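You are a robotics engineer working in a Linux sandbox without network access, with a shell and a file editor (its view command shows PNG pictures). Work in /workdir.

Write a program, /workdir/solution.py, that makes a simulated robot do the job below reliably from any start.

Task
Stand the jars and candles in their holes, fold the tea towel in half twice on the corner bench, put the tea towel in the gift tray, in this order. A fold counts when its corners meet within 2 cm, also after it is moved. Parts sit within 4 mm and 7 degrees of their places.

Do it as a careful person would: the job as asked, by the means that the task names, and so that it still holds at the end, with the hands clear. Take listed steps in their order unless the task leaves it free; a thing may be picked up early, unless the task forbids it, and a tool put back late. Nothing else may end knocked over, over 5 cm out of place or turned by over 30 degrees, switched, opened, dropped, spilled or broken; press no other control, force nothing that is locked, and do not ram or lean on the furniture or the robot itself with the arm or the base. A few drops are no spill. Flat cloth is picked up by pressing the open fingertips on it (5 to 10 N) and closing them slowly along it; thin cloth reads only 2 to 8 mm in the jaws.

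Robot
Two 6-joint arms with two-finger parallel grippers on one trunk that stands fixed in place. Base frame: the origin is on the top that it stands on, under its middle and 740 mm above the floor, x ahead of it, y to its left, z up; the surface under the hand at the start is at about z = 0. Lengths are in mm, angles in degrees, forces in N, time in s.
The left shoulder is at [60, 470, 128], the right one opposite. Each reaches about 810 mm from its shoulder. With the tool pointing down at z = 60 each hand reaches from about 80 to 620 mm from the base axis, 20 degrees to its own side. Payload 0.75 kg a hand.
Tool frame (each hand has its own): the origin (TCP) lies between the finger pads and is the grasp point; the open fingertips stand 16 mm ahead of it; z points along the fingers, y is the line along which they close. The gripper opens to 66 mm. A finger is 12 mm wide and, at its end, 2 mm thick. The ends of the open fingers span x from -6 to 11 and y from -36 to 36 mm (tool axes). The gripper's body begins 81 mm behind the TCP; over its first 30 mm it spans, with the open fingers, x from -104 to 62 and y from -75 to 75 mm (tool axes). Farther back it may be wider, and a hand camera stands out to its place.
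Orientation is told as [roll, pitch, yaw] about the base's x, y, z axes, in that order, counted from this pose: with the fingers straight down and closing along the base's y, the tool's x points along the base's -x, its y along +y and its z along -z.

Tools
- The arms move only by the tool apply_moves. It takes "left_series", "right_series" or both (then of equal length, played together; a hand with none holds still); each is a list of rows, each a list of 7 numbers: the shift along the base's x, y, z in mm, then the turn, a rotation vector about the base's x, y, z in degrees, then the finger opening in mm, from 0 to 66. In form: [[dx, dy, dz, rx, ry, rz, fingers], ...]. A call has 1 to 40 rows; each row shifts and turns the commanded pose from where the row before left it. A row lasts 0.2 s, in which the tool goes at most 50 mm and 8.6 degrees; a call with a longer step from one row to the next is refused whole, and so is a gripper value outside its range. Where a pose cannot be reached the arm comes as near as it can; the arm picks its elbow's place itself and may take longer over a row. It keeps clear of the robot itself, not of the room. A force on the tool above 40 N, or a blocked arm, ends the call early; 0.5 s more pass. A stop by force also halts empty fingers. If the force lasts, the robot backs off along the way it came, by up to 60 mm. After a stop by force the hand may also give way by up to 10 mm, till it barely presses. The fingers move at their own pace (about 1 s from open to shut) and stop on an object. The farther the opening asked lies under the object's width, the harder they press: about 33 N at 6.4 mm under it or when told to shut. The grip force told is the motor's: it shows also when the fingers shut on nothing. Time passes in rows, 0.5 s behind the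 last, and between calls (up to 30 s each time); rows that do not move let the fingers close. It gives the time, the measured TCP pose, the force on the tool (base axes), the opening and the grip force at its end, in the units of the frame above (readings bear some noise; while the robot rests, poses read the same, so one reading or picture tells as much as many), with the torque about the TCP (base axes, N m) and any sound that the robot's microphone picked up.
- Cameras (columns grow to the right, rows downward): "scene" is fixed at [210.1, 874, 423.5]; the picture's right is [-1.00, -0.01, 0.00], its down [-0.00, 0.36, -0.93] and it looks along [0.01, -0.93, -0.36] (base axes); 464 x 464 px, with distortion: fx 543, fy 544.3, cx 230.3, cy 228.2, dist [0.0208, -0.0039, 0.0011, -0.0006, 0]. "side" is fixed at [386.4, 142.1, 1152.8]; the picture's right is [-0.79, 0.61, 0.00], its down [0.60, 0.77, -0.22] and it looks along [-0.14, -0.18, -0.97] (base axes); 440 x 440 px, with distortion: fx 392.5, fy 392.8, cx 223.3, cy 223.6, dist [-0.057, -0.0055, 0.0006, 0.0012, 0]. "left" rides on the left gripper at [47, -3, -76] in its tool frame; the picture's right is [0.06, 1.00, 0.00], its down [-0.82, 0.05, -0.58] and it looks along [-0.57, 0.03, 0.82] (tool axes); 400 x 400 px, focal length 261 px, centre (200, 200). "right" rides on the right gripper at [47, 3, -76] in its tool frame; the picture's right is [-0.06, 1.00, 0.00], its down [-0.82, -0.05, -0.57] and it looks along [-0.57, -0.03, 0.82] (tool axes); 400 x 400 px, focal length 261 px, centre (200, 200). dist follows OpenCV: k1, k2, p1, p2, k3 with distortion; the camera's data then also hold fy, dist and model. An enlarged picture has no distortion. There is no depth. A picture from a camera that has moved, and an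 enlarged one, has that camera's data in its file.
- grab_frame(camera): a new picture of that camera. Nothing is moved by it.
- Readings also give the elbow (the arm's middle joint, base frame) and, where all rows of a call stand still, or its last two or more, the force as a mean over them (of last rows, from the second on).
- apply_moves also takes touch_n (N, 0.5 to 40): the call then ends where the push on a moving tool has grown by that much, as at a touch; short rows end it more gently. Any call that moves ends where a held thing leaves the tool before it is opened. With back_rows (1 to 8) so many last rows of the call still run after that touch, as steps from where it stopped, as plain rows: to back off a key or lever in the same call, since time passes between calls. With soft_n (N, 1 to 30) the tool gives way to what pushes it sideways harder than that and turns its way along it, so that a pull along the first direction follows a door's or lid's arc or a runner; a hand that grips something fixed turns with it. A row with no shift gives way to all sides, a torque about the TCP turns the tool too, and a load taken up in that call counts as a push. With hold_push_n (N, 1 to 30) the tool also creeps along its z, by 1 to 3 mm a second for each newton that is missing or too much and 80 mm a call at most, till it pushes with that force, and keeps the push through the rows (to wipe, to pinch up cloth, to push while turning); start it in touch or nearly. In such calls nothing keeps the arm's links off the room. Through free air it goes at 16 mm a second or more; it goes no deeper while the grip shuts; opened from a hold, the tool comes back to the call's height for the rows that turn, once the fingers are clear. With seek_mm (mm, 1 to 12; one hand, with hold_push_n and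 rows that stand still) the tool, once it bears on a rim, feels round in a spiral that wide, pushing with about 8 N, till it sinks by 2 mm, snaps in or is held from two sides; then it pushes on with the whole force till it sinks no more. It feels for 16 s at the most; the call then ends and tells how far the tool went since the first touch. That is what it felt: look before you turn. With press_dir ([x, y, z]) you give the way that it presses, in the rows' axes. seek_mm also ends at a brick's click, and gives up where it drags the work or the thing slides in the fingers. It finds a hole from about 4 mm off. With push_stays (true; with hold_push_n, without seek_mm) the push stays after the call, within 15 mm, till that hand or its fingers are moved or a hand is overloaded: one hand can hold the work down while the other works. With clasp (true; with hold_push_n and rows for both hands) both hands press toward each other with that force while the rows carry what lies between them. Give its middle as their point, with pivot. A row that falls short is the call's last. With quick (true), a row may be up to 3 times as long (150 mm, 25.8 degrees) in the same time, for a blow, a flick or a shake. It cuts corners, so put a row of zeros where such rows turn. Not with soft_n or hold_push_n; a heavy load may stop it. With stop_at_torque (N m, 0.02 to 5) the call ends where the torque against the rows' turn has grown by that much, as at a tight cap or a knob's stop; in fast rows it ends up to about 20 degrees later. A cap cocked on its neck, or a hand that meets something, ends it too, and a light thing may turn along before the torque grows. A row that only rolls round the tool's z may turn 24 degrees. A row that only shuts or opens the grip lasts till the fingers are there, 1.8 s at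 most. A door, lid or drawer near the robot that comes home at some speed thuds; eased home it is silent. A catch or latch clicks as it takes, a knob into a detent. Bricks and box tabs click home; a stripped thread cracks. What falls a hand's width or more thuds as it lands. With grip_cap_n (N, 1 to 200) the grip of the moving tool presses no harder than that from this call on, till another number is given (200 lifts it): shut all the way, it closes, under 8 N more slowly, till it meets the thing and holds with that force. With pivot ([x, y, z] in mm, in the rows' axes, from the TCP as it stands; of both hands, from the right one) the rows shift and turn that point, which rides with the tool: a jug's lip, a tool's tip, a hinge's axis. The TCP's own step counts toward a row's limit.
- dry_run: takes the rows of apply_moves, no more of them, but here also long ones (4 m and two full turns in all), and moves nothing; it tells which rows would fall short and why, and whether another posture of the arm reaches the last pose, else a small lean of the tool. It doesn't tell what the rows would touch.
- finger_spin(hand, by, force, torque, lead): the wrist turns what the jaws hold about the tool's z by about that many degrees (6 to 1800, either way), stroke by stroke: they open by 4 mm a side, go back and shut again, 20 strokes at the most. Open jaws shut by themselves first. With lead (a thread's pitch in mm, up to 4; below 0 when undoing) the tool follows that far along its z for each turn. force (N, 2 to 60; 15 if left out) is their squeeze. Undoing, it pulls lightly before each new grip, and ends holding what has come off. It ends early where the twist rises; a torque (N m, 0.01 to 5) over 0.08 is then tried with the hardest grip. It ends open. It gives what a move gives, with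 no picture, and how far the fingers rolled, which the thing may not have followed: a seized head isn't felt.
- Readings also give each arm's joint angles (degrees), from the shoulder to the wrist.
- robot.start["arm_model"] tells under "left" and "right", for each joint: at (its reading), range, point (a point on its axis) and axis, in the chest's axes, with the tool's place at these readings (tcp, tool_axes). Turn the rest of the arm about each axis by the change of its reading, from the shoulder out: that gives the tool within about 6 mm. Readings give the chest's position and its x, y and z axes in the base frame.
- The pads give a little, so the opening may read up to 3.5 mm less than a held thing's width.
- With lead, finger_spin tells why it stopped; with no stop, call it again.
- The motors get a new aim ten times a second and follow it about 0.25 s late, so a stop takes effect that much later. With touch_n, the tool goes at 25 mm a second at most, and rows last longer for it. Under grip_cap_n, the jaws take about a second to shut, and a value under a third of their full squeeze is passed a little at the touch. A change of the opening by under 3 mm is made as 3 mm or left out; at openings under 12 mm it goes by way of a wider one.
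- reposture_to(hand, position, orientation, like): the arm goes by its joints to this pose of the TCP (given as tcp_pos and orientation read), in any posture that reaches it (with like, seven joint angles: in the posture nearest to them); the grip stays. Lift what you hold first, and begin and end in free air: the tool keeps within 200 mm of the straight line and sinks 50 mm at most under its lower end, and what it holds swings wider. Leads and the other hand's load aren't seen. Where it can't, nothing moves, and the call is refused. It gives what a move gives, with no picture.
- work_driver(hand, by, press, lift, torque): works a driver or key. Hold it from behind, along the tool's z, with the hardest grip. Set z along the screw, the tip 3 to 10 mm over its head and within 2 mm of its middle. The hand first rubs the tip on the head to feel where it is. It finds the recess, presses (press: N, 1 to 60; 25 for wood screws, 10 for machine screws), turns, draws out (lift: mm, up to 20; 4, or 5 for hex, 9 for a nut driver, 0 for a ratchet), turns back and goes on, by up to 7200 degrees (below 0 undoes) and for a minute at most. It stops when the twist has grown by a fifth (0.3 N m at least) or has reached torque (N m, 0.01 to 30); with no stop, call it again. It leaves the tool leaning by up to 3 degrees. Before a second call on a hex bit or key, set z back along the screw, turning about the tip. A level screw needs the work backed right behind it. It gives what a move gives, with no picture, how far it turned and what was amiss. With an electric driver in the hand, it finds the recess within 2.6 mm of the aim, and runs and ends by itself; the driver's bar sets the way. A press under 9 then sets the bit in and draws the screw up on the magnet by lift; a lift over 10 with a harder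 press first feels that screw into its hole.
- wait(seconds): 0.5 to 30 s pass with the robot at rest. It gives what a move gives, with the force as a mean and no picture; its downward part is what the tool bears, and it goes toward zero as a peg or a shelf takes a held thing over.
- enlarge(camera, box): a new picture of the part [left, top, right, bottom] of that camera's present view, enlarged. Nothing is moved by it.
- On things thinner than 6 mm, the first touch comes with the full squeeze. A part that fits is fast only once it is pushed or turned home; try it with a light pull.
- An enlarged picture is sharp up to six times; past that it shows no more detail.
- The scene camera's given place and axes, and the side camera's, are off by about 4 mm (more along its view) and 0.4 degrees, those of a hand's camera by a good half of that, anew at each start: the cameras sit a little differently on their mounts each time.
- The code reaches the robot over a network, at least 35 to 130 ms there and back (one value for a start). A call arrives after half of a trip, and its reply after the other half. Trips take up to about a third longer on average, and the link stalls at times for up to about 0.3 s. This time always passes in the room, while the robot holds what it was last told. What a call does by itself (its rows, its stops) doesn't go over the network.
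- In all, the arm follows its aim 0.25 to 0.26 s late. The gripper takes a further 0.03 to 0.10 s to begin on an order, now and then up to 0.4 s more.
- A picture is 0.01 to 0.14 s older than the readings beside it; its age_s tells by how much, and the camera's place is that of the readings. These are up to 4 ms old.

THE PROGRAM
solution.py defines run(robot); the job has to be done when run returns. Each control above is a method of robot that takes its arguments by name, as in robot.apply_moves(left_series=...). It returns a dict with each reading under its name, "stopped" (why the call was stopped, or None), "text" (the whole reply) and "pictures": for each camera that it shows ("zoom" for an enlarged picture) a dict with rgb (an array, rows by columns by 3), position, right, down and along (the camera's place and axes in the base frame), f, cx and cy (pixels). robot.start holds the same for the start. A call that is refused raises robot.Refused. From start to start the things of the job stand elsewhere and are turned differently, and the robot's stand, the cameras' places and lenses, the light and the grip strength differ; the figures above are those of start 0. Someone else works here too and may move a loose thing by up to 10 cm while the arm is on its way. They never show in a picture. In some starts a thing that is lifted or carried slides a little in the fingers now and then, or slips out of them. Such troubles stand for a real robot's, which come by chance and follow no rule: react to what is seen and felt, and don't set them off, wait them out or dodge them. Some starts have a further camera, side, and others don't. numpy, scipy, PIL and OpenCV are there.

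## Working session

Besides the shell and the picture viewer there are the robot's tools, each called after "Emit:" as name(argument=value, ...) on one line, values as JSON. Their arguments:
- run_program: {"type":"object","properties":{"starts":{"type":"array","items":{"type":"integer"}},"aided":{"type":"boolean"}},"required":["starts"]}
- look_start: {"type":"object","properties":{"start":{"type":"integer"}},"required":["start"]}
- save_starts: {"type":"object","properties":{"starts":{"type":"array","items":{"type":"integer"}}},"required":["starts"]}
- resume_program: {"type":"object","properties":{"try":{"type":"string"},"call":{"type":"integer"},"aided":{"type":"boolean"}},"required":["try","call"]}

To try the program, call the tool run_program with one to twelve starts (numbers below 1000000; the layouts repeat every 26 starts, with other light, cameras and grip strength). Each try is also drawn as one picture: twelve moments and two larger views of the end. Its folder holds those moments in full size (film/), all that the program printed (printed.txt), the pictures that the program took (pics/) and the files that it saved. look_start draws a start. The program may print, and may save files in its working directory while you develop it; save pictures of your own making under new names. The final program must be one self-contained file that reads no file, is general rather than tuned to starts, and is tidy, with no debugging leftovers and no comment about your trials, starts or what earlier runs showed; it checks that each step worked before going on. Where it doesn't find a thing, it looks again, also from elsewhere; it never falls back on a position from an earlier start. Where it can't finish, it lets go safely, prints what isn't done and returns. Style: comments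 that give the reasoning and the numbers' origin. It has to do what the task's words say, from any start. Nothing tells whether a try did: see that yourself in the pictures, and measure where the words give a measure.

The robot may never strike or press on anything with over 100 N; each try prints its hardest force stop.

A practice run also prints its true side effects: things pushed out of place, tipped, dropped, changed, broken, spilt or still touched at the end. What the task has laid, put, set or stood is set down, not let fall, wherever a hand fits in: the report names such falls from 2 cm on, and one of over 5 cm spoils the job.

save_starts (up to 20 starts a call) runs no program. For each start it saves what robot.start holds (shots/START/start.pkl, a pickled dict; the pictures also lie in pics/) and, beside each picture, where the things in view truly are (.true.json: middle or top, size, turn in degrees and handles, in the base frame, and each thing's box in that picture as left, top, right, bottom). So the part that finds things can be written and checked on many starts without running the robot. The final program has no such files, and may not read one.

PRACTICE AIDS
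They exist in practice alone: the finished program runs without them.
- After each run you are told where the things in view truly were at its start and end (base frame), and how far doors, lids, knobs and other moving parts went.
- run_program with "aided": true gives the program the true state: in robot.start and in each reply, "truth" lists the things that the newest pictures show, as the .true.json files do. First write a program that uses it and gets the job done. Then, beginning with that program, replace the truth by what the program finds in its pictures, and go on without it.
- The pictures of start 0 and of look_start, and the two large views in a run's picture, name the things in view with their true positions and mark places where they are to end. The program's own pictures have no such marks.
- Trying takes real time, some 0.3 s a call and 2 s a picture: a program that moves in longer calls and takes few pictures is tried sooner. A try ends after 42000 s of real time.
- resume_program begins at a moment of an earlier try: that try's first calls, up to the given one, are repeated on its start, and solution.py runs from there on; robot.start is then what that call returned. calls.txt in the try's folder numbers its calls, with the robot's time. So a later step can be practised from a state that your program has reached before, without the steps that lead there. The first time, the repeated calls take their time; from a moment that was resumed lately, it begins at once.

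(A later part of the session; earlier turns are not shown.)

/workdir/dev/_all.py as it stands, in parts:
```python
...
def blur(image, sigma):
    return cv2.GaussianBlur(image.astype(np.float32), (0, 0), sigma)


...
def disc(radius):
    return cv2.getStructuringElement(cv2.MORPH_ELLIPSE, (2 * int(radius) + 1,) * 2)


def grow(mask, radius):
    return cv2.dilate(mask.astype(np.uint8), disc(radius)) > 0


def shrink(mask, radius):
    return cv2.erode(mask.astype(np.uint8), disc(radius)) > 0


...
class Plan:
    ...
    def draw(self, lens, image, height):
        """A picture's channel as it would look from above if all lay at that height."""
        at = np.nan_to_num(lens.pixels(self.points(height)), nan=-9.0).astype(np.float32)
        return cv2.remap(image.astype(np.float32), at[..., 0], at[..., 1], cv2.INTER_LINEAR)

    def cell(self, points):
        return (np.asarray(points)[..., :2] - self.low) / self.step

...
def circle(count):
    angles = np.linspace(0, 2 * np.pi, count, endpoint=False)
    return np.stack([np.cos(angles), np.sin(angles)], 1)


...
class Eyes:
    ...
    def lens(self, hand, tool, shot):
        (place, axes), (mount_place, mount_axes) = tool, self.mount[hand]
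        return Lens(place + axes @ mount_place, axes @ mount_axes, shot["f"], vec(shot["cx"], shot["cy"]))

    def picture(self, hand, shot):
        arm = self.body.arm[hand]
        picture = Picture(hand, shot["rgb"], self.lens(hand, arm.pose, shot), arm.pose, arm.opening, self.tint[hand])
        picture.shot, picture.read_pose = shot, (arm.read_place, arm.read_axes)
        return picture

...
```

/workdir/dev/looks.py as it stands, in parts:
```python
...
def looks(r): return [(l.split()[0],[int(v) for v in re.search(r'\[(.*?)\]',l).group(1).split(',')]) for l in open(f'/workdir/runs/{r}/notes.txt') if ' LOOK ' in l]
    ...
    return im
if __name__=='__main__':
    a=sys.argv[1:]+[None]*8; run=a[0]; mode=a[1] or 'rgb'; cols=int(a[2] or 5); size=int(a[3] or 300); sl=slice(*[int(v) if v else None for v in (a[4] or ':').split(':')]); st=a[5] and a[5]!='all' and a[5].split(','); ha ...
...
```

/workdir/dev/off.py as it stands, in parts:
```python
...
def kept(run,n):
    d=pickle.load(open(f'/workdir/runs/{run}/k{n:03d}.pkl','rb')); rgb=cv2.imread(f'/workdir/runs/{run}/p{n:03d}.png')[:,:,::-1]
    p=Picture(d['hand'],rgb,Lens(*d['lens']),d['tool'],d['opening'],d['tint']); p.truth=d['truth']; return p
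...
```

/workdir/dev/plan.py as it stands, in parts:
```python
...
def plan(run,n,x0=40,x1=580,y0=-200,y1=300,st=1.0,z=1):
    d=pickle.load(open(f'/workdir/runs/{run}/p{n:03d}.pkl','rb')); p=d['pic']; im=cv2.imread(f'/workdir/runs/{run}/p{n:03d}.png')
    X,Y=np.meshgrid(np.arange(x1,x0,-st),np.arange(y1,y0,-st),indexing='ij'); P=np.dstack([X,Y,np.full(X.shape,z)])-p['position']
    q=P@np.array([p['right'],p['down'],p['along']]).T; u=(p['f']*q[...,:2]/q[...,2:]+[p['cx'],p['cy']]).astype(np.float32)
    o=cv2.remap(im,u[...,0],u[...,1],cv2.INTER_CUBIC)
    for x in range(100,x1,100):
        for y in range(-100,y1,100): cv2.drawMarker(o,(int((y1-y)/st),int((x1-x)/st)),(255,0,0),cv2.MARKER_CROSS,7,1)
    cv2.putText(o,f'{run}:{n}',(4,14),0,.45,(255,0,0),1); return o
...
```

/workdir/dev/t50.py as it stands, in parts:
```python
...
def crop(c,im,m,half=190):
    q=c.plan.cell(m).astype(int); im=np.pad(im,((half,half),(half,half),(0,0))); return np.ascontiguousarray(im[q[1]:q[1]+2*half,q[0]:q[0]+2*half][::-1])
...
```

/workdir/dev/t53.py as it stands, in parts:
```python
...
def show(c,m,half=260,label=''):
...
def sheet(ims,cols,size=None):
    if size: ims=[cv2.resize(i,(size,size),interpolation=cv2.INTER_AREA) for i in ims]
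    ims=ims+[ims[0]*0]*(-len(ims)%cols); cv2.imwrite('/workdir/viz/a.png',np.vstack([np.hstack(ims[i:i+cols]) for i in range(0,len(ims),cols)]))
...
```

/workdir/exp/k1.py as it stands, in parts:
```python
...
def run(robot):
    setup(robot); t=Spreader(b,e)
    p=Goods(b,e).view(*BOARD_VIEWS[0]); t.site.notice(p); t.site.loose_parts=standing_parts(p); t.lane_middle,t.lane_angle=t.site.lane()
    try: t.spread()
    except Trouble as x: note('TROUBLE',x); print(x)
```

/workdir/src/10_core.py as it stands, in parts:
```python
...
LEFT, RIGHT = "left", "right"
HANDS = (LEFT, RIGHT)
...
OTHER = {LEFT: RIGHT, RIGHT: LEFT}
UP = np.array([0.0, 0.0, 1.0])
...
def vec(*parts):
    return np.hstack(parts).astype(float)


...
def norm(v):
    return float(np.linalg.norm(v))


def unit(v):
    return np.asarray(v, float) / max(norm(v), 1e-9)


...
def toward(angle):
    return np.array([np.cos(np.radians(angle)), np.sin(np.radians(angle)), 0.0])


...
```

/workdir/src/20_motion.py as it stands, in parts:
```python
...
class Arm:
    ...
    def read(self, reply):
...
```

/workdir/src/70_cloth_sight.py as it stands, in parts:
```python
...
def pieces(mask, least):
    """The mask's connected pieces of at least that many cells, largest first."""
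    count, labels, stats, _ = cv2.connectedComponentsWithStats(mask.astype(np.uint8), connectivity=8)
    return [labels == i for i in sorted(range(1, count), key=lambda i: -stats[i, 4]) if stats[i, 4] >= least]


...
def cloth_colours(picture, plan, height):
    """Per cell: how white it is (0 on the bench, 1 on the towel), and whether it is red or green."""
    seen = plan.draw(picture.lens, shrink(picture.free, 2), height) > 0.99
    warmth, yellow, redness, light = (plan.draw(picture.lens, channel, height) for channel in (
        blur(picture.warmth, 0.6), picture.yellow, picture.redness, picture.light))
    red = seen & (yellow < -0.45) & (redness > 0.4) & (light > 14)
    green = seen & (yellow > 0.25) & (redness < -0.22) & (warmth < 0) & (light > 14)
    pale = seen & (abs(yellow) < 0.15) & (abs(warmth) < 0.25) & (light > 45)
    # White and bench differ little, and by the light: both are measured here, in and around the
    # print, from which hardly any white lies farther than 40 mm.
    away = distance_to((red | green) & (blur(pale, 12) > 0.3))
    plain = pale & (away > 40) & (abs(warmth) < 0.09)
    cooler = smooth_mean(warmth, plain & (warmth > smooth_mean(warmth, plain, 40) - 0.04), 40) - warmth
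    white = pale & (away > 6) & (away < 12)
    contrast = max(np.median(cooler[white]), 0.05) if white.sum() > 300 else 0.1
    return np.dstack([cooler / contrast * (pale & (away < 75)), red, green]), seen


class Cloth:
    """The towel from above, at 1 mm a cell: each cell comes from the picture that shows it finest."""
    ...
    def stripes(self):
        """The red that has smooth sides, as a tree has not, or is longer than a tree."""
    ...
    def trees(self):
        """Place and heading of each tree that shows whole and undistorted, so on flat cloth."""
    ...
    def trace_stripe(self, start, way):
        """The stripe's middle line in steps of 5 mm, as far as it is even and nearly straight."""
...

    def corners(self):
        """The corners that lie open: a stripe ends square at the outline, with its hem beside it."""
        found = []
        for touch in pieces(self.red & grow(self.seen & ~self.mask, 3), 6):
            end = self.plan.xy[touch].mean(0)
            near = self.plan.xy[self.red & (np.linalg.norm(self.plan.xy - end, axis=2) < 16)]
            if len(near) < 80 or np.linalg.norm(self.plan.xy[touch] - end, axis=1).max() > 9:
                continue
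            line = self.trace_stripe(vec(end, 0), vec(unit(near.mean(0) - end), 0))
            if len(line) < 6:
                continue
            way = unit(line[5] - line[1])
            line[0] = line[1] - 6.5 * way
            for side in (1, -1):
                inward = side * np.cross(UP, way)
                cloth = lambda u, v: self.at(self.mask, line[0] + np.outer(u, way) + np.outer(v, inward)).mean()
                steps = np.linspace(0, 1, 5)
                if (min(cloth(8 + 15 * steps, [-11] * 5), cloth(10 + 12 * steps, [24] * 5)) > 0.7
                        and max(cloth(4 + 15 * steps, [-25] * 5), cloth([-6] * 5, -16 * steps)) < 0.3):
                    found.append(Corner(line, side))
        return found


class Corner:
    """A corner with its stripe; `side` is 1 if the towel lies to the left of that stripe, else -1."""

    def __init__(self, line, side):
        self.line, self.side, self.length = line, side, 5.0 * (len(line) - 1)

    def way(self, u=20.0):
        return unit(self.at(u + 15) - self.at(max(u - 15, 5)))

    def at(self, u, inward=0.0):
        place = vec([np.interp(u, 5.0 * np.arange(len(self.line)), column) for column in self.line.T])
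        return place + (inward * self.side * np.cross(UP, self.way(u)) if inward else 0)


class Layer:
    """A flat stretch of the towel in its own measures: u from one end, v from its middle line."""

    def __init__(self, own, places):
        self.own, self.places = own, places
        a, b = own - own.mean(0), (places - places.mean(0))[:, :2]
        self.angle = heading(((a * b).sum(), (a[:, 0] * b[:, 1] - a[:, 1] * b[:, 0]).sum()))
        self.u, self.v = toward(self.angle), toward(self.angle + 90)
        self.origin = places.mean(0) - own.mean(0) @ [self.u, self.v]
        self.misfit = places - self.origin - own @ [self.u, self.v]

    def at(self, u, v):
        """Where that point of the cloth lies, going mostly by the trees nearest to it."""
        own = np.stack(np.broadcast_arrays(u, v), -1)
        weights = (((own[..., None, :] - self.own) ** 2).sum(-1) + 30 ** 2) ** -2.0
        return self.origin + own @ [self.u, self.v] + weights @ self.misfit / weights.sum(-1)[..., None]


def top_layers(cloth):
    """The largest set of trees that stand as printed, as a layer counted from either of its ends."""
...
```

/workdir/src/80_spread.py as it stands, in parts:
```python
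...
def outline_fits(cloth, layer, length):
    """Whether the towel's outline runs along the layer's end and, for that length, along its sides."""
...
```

Emit:
run_program(starts=[1,7,10,15,5,16], aided=true)

```text
start 1: the program ran to its end; ended at 193 s after 79 calls; force stops 0; side effects: none; picture: runs/085_start1/film.png
truly, at the start (base frame, mm): gift tray middle [327.0, -310.0, 12.0], turned 66.0 degrees; jam jar middle [305.0, 277.0, 33.0], turned 35.0 degrees; jam jar middle [393.0, 274.0, 33.0], turned -91.0 degrees; jam jar middle [467.0, 272.0, 33.0], turned -91.0 degrees; beeswax candle middle [318.0, 208.0, 41.0], turned -91.0 degrees; beeswax candle middle [392.0, 206.0, 41.0], turned -91.0 degrees; beeswax candle middle [433.0, 204.0, 41.0], turned 0.0 degrees; tea towel middle [436.0, -23.0, 23.0], its own corners [[453.0, 91.0, 2.0], [379.0, -39.0, 2.0], [410.0, -142.0, 1.0], [511.0, 25.0, 1.0]], 23% lying open; corner bench top [350.0, -72.0, 0.0], turned -90.0 degrees; gift tray top [379.0, -333.0, 6.0], turned 66.0 degrees; plywood goods board middle [393.0, 242.0, 5.0], turned -91.0 degrees; green t-shirt middle [429.0, 460.0, 35.0], its own corners (two of the hem, then the upper outer ends) [[331.0, 438.0, 2.0], [421.0, 425.0, 1.0], [500.0, 389.0, 1.0], [394.0, 558.0, 1.0]], the middle of its top edge [526.0, 499.0, 8.0], 22% lying open
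truly, at the end (base frame, mm): gift tray middle [327.0, -310.0, 12.0], turned 66.0 degrees; jam jar middle [305.0, 277.0, 33.0], turned 35.0 degrees; jam jar middle [393.0, 274.0, 33.0], turned -91.0 degrees; jam jar middle [467.0, 272.0, 33.0], turned -91.0 degrees; beeswax candle middle [318.0, 208.0, 41.0], turned -91.0 degrees; beeswax candle middle [392.0, 206.0, 41.0], turned -91.0 degrees; beeswax candle middle [433.0, 204.0, 41.0], turned 0.0 degrees; tea towel middle [328.0, 20.0, 3.0], its own corners [[143.0, 144.0, 1.0], [374.0, 132.0, 4.0], [448.0, -127.0, 1.0], [155.0, -79.0, 15.0]], 78% lying open; corner bench top [350.0, -72.0, 0.0], turned -90.0 degrees; gift tray top [379.0, -333.0, 6.0], turned 66.0 degrees; plywood goods board middle [393.0, 242.0, 5.0], turned -91.0 degrees; green t-shirt middle [429.0, 460.0, 35.0], its own corners (two of the hem, then the upper outer ends) [[331.0, 438.0, 2.0], [421.0, 425.0, 1.0], [500.0, 389.0, 1.0], [394.0, 558.0, 1.0]], the middle of its top edge [526.0, 499.0, 8.0], 22% lying open
the tea towel cannot be spread out

start 7: the program ran to its end; ended at 194 s after 82 calls; force stops 0; side effects: none; picture: runs/085_start7/film.png
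truly, at the start (base frame, mm): gift tray middle [410.0, -368.0, 12.0], turned -85.0 degrees; jam jar middle [321.0, 388.0, 33.0], turned -86.0 degrees; jam jar middle [395.0, 393.0, 33.0], turned -86.0 degrees; jam jar middle [456.0, 390.0, 33.0], turned 130.0 degrees; beeswax candle middle [326.0, 320.0, 41.0], turned -86.0 degrees; beeswax candle middle [392.0, 311.0, 41.0], turned -76.0 degrees; beeswax candle middle [473.0, 330.0, 41.0], turned -86.0 degrees; tea towel middle [447.0, 113.0, 21.0], its own corners [[483.0, 220.0, 1.0], [398.0, 104.0, 1.0], [431.0, -8.0, 1.0], [537.0, 188.0, 2.0]], 19% lying open; corner bench top [350.0, 28.0, 0.0], turned -90.0 degrees; gift tray top [353.0, -373.0, 6.0], turned -85.0 degrees; plywood goods board middle [397.0, 361.0, 5.0], turned -86.0 degrees; green t-shirt middle [428.0, 560.0, 35.0], its own corners (two of the hem, then the upper outer ends) [[331.0, 539.0, 2.0], [421.0, 525.0, 1.0], [500.0, 489.0, 1.0], [394.0, 658.0, 1.0]], the middle of its top edge [526.0, 599.0, 8.0], 22% lying open
truly, at the end (base frame, mm): gift tray middle [410.0, -368.0, 12.0], turned -85.0 degrees; jam jar middle [321.0, 388.0, 33.0], turned -86.0 degrees; jam jar middle [395.0, 393.0, 33.0], turned -86.0 degrees; jam jar middle [456.0, 390.0, 33.0], turned 130.0 degrees; beeswax candle middle [326.0, 320.0, 41.0], turned -86.0 degrees; beeswax candle middle [392.0, 311.0, 41.0], turned -76.0 degrees; beeswax candle middle [473.0, 330.0, 41.0], turned -86.0 degrees; tea towel middle [326.0, 17.0, 2.0], its own corners [[406.0, 166.0, 1.0], [188.0, 93.0, 1.0], [160.0, -133.0, 5.0], [394.0, -108.0, 1.0]], 79% lying open; corner bench top [350.0, 28.0, 0.0], turned -90.0 degrees; gift tray top [353.0, -373.0, 6.0], turned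 -85.0 degrees; plywood goods board middle [397.0, 361.0, 5.0], turned -86.0 degrees; green t-shirt middle [428.0, 560.0, 35.0], its own corners (two of the hem, then the upper outer ends) [[331.0, 539.0, 2.0], [421.0, 525.0, 1.0], [500.0, 489.0, 1.0], [394.0, 658.0, 1.0]], the middle of its top edge [526.0, 599.0, 8.0], 22% lying open
the tea towel cannot be spread out

start 10: the program ran to its end; ended at 151 s after 71 calls; force stops 0; side effects: none; picture: runs/085_start10/film.png
truly, at the start (base frame, mm): gift tray middle [358.0, -174.0, 12.0], turned 144.0 degrees; jam jar middle [310.0, 367.0, 33.0], turned -83.0 degrees; jam jar middle [384.0, 376.0, 33.0], turned -83.0 degrees; jam jar middle [458.0, 396.0, 33.0], turned 84.0 degrees; beeswax candle middle [355.0, 316.0, 41.0], turned -87.0 degrees; beeswax candle middle [416.0, 328.0, 41.0], turned 104.0 degrees; beeswax candle middle [496.0, 300.0, 41.0], turned 111.0 degrees; tea towel middle [421.0, 91.0, 24.0], its own corners [[440.0, 201.0, 1.0], [372.0, 74.0, 3.0], [413.0, -22.0, 1.0], [511.0, 130.0, 22.0]], 18% lying open; corner bench top [350.0, 28.0, 0.0], turned -90.0 degrees; gift tray top [391.0, -128.0, 6.0], turned 144.0 degrees; plywood goods board middle [388.0, 344.0, 5.0], turned -83.0 degrees
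truly, at the end (base frame, mm): gift tray middle [358.0, -174.0, 12.0], turned 144.0 degrees; jam jar middle [310.0, 367.0, 33.0], turned -83.0 degrees; jam jar middle [384.0, 376.0, 33.0], turned -83.0 degrees; jam jar middle [458.0, 396.0, 33.0], turned 84.0 degrees; beeswax candle middle [355.0, 316.0, 41.0], turned -87.0 degrees; beeswax candle middle [416.0, 328.0, 41.0], turned 104.0 degrees; beeswax candle middle [496.0, 300.0, 41.0], turned 111.0 degrees; tea towel middle [374.0, 153.0, 9.0], its own corners [[222.0, 296.0, 1.0], [311.0, 108.0, 3.0], [475.0, -16.0, 1.0], [448.0, 235.0, 1.0]], 52% lying open; corner bench top [350.0, 28.0, 0.0], turned -90.0 degrees; gift tray top [391.0, -128.0, 6.0], turned 144.0 degrees; plywood goods board middle [388.0, 344.0, 5.0], turned -83.0 degrees; green t-shirt middle [428.0, 560.0, 35.0], its own corners (two of the hem, then the upper outer ends) [[331.0, 539.0, 2.0], [421.0, 525.0, 1.0], [500.0, 489.0, 1.0], [394.0, 658.0, 1.0]], the middle of its top edge [526.0, 599.0, 8.0], 22% lying open
the tea towel cannot be spread out

start 15: the program ran to its end; ended at 103 s after 50 calls; force stops 0; side effects: none; picture: runs/085_start15/film.png
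truly, at the start (base frame, mm): gift tray middle [385.0, -463.0, 12.0], turned -112.0 degrees; jam jar middle [306.0, 294.0, 33.0], turned -90.0 degrees; jam jar middle [388.0, 305.0, 33.0], turned 83.0 degrees; jam jar middle [420.0, 224.0, 33.0], turned 87.0 degrees; beeswax candle middle [482.0, 265.0, 41.0], turned -106.0 degrees; beeswax candle middle [368.0, 247.0, 41.0], turned 40.0 degrees; beeswax candle middle [466.0, 350.0, 35.0], turned -143.0 degrees; tea towel middle [417.0, -98.0, 22.0], its own corners [[440.0, 14.0, 2.0], [373.0, -111.0, 1.0], [432.0, -214.0, 1.0], [514.0, -32.0, 1.0]], 22% lying open; corner bench top [350.0, -72.0, 0.0], turned -90.0 degrees; gift tray top [332.0, -441.0, 6.0], turned -112.0 degrees; plywood goods board middle [380.0, 262.0, 5.0], turned -90.0 degrees; green t-shirt middle [429.0, 460.0, 35.0], its own corners (two of the hem, then the upper outer ends) [[331.0, 438.0, 2.0], [421.0, 425.0, 1.0], [500.0, 389.0, 1.0], [394.0, 558.0, 1.0]], the middle of its top edge [526.0, 499.0, 8.0], 22% lying open
truly, at the end (base frame, mm): gift tray middle [385.0, -463.0, 12.0], turned -112.0 degrees; jam jar middle [306.0, 294.0, 33.0], turned -90.0 degrees; jam jar middle [388.0, 305.0, 33.0], turned 83.0 degrees; jam jar middle [420.0, 224.0, 33.0], turned 87.0 degrees; beeswax candle middle [482.0, 265.0, 41.0], turned -106.0 degrees; beeswax candle middle [368.0, 247.0, 41.0], turned 40.0 degrees; beeswax candle middle [466.0, 350.0, 35.0], turned -143.0 degrees; tea towel middle [428.0, 33.0, 13.0], its own corners [[542.0, 105.0, 1.0], [380.0, 45.0, 1.0], [245.0, -53.0, 1.0], [612.0, 44.0, 12.0]], 33% lying open; corner bench top [350.0, -72.0, 0.0], turned -90.0 degrees; gift tray top [332.0, -441.0, 6.0], turned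 -112.0 degrees; plywood goods board middle [380.0, 262.0, 5.0], turned -90.0 degrees; green t-shirt middle [429.0, 460.0, 35.0], its own corners (two of the hem, then the upper outer ends) [[331.0, 438.0, 2.0], [421.0, 425.0, 1.0], [500.0, 389.0, 1.0], [394.0, 558.0, 1.0]], the middle of its top edge [526.0, 499.0, 8.0], 22% lying open
the arms are in each other's way

start 5: the program ran to its end; ended at 156 s after 71 calls; force stops 0; side effects: none; picture: runs/085_start5/film.png
truly, at the start (base frame, mm): gift tray middle [332.0, -246.0, 12.0], turned 50.0 degrees; jam jar middle [248.0, 337.0, 33.0], turned -123.0 degrees; jam jar middle [350.0, 320.0, 33.0], turned 88.0 degrees; jam jar middle [422.0, 322.0, 33.0], turned -49.0 degrees; beeswax candle middle [256.0, 276.0, 41.0], turned -90.0 degrees; beeswax candle middle [337.0, 268.0, 41.0], turned 77.0 degrees; beeswax candle middle [423.0, 258.0, 41.0], turned 64.0 degrees; tea towel middle [371.0, -17.0, 23.0], its own corners [[382.0, 89.0, 2.0], [315.0, -38.0, 1.0], [377.0, -139.0, 25.0], [457.0, 47.0, 1.0]], 22% lying open; corner bench top [300.0, -22.0, 0.0], turned -90.0 degrees; gift tray top [376.0, -283.0, 6.0], turned 50.0 degrees; plywood goods board middle [330.0, 312.0, 5.0], turned -90.0 degrees; green t-shirt middle [379.0, 510.0, 35.0], its own corners (two of the hem, then the upper outer ends) [[281.0, 488.0, 2.0], [371.0, 475.0, 1.0], [450.0, 439.0, 1.0], [344.0, 608.0, 1.0]], the middle of its top edge [476.0, 549.0, 8.0], 22% lying open
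truly, at the end (base frame, mm): gift tray middle [332.0, -246.0, 12.0], turned 50.0 degrees; jam jar middle [248.0, 337.0, 33.0], turned -123.0 degrees; jam jar middle [350.0, 320.0, 33.0], turned 88.0 degrees; jam jar middle [422.0, 322.0, 33.0], turned -49.0 degrees; beeswax candle middle [256.0, 276.0, 41.0], turned -90.0 degrees; beeswax candle middle [337.0, 268.0, 41.0], turned 77.0 degrees; beeswax candle middle [423.0, 258.0, 41.0], turned 64.0 degrees; tea towel middle [368.0, 108.0, 9.0], its own corners [[216.0, 236.0, 10.0], [303.0, 38.0, 1.0], [476.0, -60.0, 1.0], [451.0, 192.0, 1.0]], 56% lying open; corner bench top [300.0, -22.0, 0.0], turned -90.0 degrees; gift tray top [376.0, -283.0, 6.0], turned 50.0 degrees; plywood goods board middle [330.0, 312.0, 5.0], turned -90.0 degrees; green t-shirt middle [379.0, 510.0, 35.0], its own corners (two of the hem, then the upper outer ends) [[281.0, 488.0, 2.0], [371.0, 475.0, 1.0], [450.0, 439.0, 1.0], [344.0, 608.0, 1.0]], the middle of its top edge [476.0, 549.0, 8.0], 22% lying open
the tea towel cannot be spread out

start 16: the program ran to its end; ended at 177 s after 77 calls; force stops 0; side effects: none; picture: runs/085_start16/film.png
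truly, at the start (base frame, mm): gift tray middle [321.0, -162.0, 12.0], turned -94.0 degrees; jam jar middle [277.0, 342.0, 33.0], turned 0.0 degrees; jam jar middle [330.0, 344.0, 33.0], turned -90.0 degrees; jam jar middle [419.0, 352.0, 33.0], turned 56.0 degrees; beeswax candle middle [288.0, 282.0, 41.0], turned -113.0 degrees; beeswax candle middle [347.0, 260.0, 41.0], turned 5.0 degrees; beeswax candle middle [461.0, 228.0, 35.0], turned 69.0 degrees; tea towel middle [380.0, -6.0, 30.0], its own corners [[411.0, 95.0, 2.0], [327.0, -15.0, 1.0], [387.0, -140.0, 25.0], [457.0, 54.0, 1.0]], 22% lying open; corner bench top [300.0, -22.0, 0.0], turned -90.0 degrees; gift tray top [264.0, -158.0, 6.0], turned -94.0 degrees; plywood goods board middle [330.0, 312.0, 5.0], turned -90.0 degrees; green t-shirt middle [379.0, 510.0, 35.0], its own corners (two of the hem, then the upper outer ends) [[281.0, 488.0, 2.0], [371.0, 475.0, 1.0], [450.0, 439.0, 1.0], [344.0, 608.0, 1.0]], the middle of its top edge [476.0, 549.0, 8.0], 22% lying open
truly, at the end (base frame, mm): gift tray middle [321.0, -162.0, 12.0], turned -94.0 degrees; jam jar middle [277.0, 342.0, 33.0], turned 0.0 degrees; jam jar middle [330.0, 344.0, 33.0], turned -90.0 degrees; jam jar middle [419.0, 352.0, 33.0], turned 56.0 degrees; beeswax candle middle [288.0, 282.0, 41.0], turned -113.0 degrees; beeswax candle middle [347.0, 260.0, 41.0], turned 5.0 degrees; beeswax candle middle [461.0, 228.0, 35.0], turned 69.0 degrees; tea towel middle [254.0, 56.0, 8.0], its own corners [[146.0, 47.0, 1.0], [275.0, -2.0, 28.0], [466.0, 161.0, 1.0], [131.0, 164.0, 1.0]], 49% lying open; corner bench top [300.0, -22.0, 0.0], turned -90.0 degrees; gift tray top [264.0, -158.0, 6.0], turned -94.0 degrees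; plywood goods board middle [330.0, 312.0, 5.0], turned -90.0 degrees; green t-shirt middle [379.0, 510.0, 35.0], its own corners (two of the hem, then the upper outer ends) [[281.0, 488.0, 2.0], [371.0, 475.0, 1.0], [450.0, 439.0, 1.0], [344.0, 608.0, 1.0]], the middle of its top edge [476.0, 549.0, 8.0], 22% lying open
the tea towel cannot be spread out
```

```bash
cd /workdir/dev; python3 looks.py 085 rgb 5 310; for s in 1 7 15; do grep -v "LOOK\|lane\|flat_layer" ../runs/085_start$s/notes.txt | cut -c1-170; done
```

```text
#35 t74 drag {l:[(444,67,0)..(493,101,0)], r:[(414,-116,0)..(147,-77,0)]} -> True open 0.0 0.0
#44 t97 drag {l:[(485,97,0)..(494,116,0)], r:[(486,-75,0)..(486,-104,0)]} -> True open 0.0 0.0
#52 t123 pinch {l:[(432,92,16),], r:[(428,-107,16),]} -> True open 3.3 3.0
#57 t138 hang_out [C1(497,113,0)L85,C-1(499,-100,0)L355] -> True open 43.7 44.0
#65 t160 pinch {l:[(238,114,16),], r:[(217,-110,16),]} -> True open 4.1 3.0
#70 t174 hang_out [C-1(167,113,0)L145,C1(164,-119,0)L70] -> True open 43.7 44.4
#79 t192 drag {l:[(170,157,0)..(157,119,0)], r:[(475,-110,0)..(483,-95,0)]} -> True open 0.0 0.0
#79 t192 TROUBLE the tea towel cannot be spread out
#35 t74 drag {l:[(475,194,0)..(490,115,0)], r:[(429,11,0)..(150,-75,0)]} -> True open 0.0 0.0
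#38 t80 drag {l:[(484,125,0)..(490,130,0)], r:[(499,53,0)..(490,-90,0)]} -> False open 65.9 65.5
#44 t94 drag {l:[(484,125,0)..(490,130,0)]} -> True open 0.0 65.5
#53 t117 drag {l:[(158,-83,0)..(150,115,0)], r:[(499,53,0)..(490,-75,0)]} -> True open 0.0 0.0
#61 t137 pinch {l:[(461,143,16),], r:[(428,-41,16),]} -> False open 0.0 2.5
#63 t140 hang_out [C1(515,142,0)L70,C-1(494,-69,0)L90] -> False open 44.4 44.2
#69 t155 drag {l:[(397,127,0)..(150,130,0)], r:[(340,7,0)..(150,-90,0)]} -> True open 0.0 0.0
#77 t180 pinch {l:[(280,132,16),], r:[(271,-95,16),]} -> True open 3.5 2.7
#82 t194 hang_out [C1(352,136,0)L200,C-1(342,-104,0)L200] -> True open 43.5 44.0
#82 t194 TROUBLE the tea towel cannot be spread out
#35 t75 drag {l:[(504,-42,0)..(490,95,0)], r:[(409,-206,0)..(150,-95,0)]} -> True open 0.0 0.0
#38 t81 drag {l:[(371,85,0)..(490,110,0)], r:[(386,0,0)..(490,-110,0)]} -> False open 65.9 65.9
#44 t96 drag {l:[(371,85,0)..(490,110,0)]} -> True open 0.0 65.9
#50 t102 drag {l:[(248,-35,0)..(150,99,0)], r:[(555,58,0)..(490,-91,0)]} -> False open 65.9 65.9
#50 t102 TROUBLE the arms are in each other's way
```

View /workdir/viz/a.png

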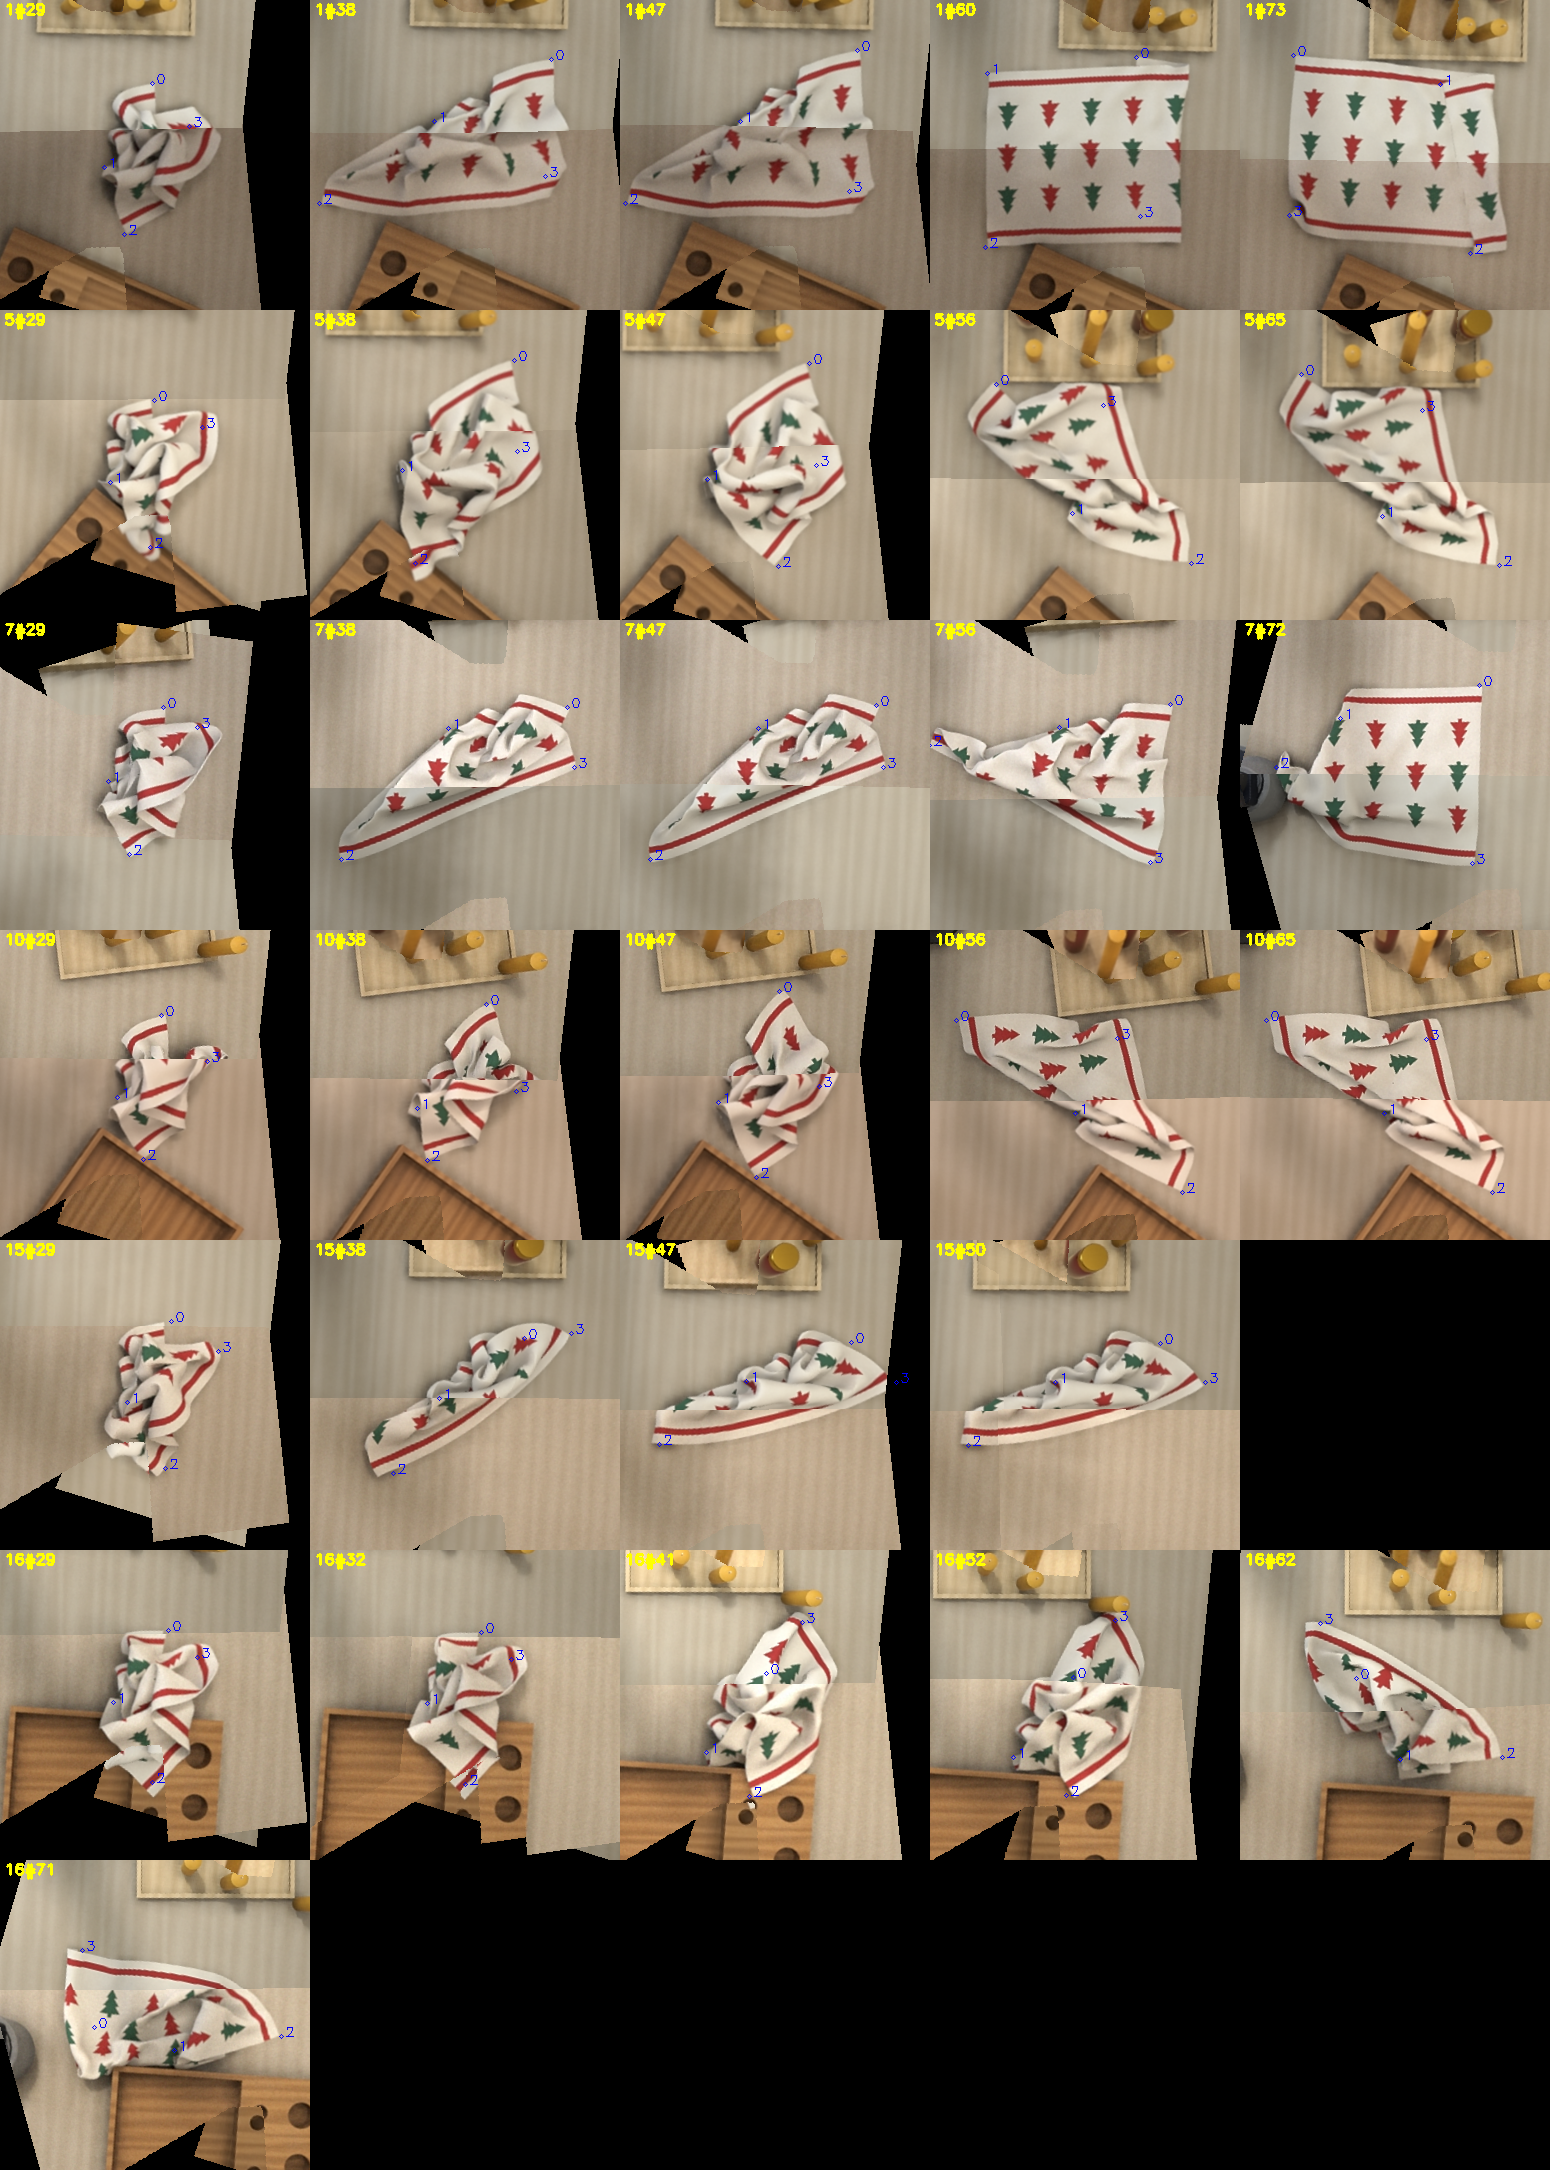

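```bash
cd /workdir/dev; cat > t54.py <<'E'
from looks import *
r='085_start1'; P=[kept(r,n) for n in looks(r)[3][1]]; c=Cloth(P); print(len(c.trees()))
for l in top_layers(c):
    print(l.origin,l.angle,len(l.own),l.own[:,0].max(),abs(l.misfit).max(),outline_fits(c,l,215))
ims=[cv2.resize(show(c,c.middle,240),(400,400))]
for r,k in (('085_start15',0),('085_start16',1)):
    P=[kept(r,n) for n in looks(r)[k][1]]; c=Cloth(P); im=draw(c,c.middle); im[c.stripes()]=(255,0,255); ims.append(crop(c,im,c.middle,200))
ims+=[p.rgb[:,:,::-1].astype(np.uint8) for p in P]
print([p.lens.place for p in P])
sheet(ims,3)
E
python3 t54.py
```

```text
6
[486.99  11.13   0.  ] -178.26449819226772 6 292.5 2.4062688189476944 False
[162.14   1.29   0.  ] 1.7355018077322877 6 292.5 2.4062688189477512 False
[array([246.8 , 217.47, 374.2 ]), array([249.3 , -37.18, 377.04]), array([319.18, 218.31, 381.48]), array([318.51, -43.82, 379.87])]
```

View /workdir/viz/a.png

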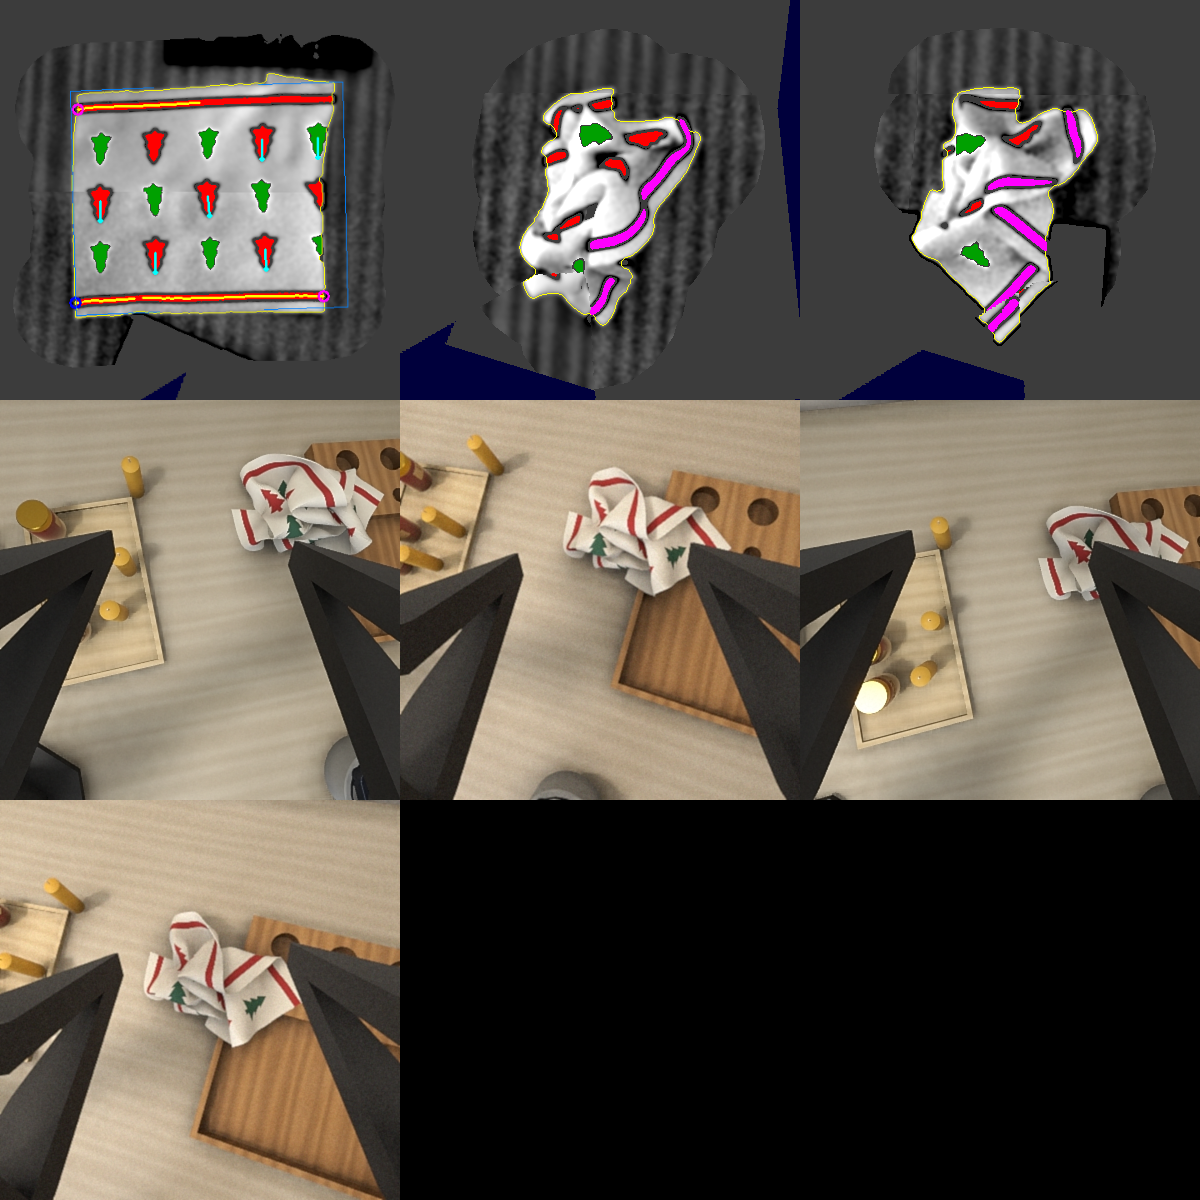

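```bash
cd /workdir; python3 - <<'E'
s=open('src/70_cloth_sight.py').read()
s=s.replace('''    return np.dstack([cooler / contrast * (pale & (away < 75)), red, green]), seen
''','''    # Both inks are dark in blue, and their true edge lies halfway down to that.
    blue = plan.draw(picture.lens, blur(picture.rgb[..., 2], 0.5), height)
    dark = seen & (blue < 0.62 * cv2.dilate(cv2.erode(blue, disc(1)), disc(7)))
    red, green = (shrink(ink, 2) | dark & grow(ink, 2) for ink in (red, green))
    return np.dstack([cooler / contrast * (pale & (away < 75)), red, green]), seen
''')
a=s.index("    def corners(self):"); b=s.index("class Layer:")
s=s[:a]+'''    def corners(self):
        """The places where a stripe ends at the outline, with its hem lying open beside it."""
        found = []
        for touch in pieces(self.red & grow(self.seen & ~self.mask, 4), 6):
            end = self.plan.xy[touch].mean(0)
            near = self.plan.xy[self.red & (np.linalg.norm(self.plan.xy - end, axis=2) < 20)]
            if len(near) < 80 or np.linalg.norm(self.plan.xy[touch] - end, axis=1).max() > 14:
                continue
            way = vec(unit(near.mean(0) - end), 0)
            line = self.trace_stripe(vec(near.mean(0), 0), way)
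            if len(line) < 4:
                continue
            way = unit(line[min(len(line) - 1, 5)] - line[1])
            length = (line[1] - vec(end, 0)) @ way + 2
            line = np.vstack([line[1] - length * way, line[1:]])
            for side in (1, -1):
                corner, steps = Corner(line, side), np.linspace(0, 1, 5)
                cloth = lambda us, vs: np.mean([self.at(self.mask, corner.at(u, v)) for u, v in np.broadcast(us, vs)])
                far = min(corner.length, 45) - 15 * steps
                if min(cloth(far, -10), cloth(far, 24)) > 0.7 and cloth(far, -26) < 0.3:
                    corner.square = cloth(5, -14 * steps) > 0.7 and cloth(-6, -16 * steps) < 0.3
                    found.append(corner)
        return found


class Corner:
    """A corner with its stripe; `side` is 1 if the towel lies to the left of that stripe, else -1."""

    def __init__(self, line, side):
        self.line, self.side, self.square = line, side, False
        self.run = vec(0, np.cumsum(np.linalg.norm(np.diff(line, axis=0), axis=1)))
        self.length = self.run[-1]

    def way(self, u=20.0):
        return unit(self.at(u + 15) - self.at(min(u, self.length) - 15))

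    def at(self, u, inward=0.0):
        place = vec([np.interp(u, self.run, column) for column in self.line.T])
        return place + (min(u, 0) * self.way() if u < -5.5 and inward else 0) + (
            inward * self.side * np.cross(UP, self.way(max(u, 15))) if inward else 0)


def open_corners(views):
    """The corners that lie on the bench: only there do both hands' views put the stripe in one place."""
    found = []
    for hand, cloth in views.items():
        other = views[OTHER[hand]]
        for corner in cloth.corners():
            points = np.array([corner.at(u) for u in np.arange(4, min(corner.length, 70), 4)])
            hem = np.array([corner.at(u, -11) for u in (8, 16, 24)])
            same = other.at(grow(other.red, 1), points) > 0.5
            if same.mean() > 0.5 and other.at(other.mask | ~other.seen, hem).mean() > 0.6:
                found.append(corner)
    found.sort(key=lambda corner: -corner.length - 30 * corner.square)
    return [corner for i, corner in enumerate(found)
            if all(norm(corner.at(0) - better.at(0)) > 15 for better in found[:i])]


'''+s[b:]
s=s.replace('''        place = vec([np.interp(u, self.run, column) for column in self.line.T])
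        return place + (min(u, 0) * self.way() if u < -5.5 and inward else 0) + (
            inward * self.side * np.cross(UP, self.way(max(u, 15))) if inward else 0)
''','''        way = self.way(max(u, 15))
        return self.on_line(u) + min(u, 0) * way + inward * self.side * np.cross(UP, way)
''').replace('''    def way(self, u=20.0):
        return unit(self.at(u + 15) - self.at(min(u, self.length) - 15))
''','''    def on_line(self, u):
        return vec([np.interp(u, self.run, column) for column in self.line.T])

    def way(self, u=20.0):
        return unit(self.on_line(u + 15) - self.on_line(min(u, self.length) - 15))
''')
open('src/70_cloth_sight.py','w').write(s)
E
cd dev; cat > t55.py <<'E'
from looks import *
def show2(V,half=200,label=''):
    m=V[LEFT].middle; out=[]; K=open_corners(V)
    for h in HANDS:
        c=V[h]; im=draw(c,m); P=lambda p:tuple(c.plan.cell(p).round().astype(int).tolist())
        for p,a in c.trees(): cv2.arrowedLine(im,P(p),P(p+25*toward(a)),(255,255,0),2)
        for k in c.corners(): cv2.circle(im,P(k.at(0)),3,(255,0,0),-1)
        for k in K:
            cv2.polylines(im,[c.plan.cell(k.line).round().astype(np.int32)],False,(0,255,255),2); cv2.circle(im,P(k.at(0)),8,(255,0,0) if k.side>0 else (255,0,255),3 if k.square else 1)
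        im=crop(c,im,m,half); cv2.putText(im,label,(4,16),0,.6,(0,255,255),2); out.append(im)
    return out
if __name__=='__main__':
    ims=[]
    for s,k in ((15,0),(16,0),(5,0),(10,0),(1,0),(1,1),(7,1),(5,3),(1,3),(7,3)):
        r=f'085_start{s}'; P=[kept(r,n) for n in looks(r)[k][1]][:2]; ims+=show2({p.hand:Cloth([p]) for p in P},200,f'{s}:{k}')
    sheet(ims,5+1,270)
E
python3 t55.py
```

```text
(no output)
```

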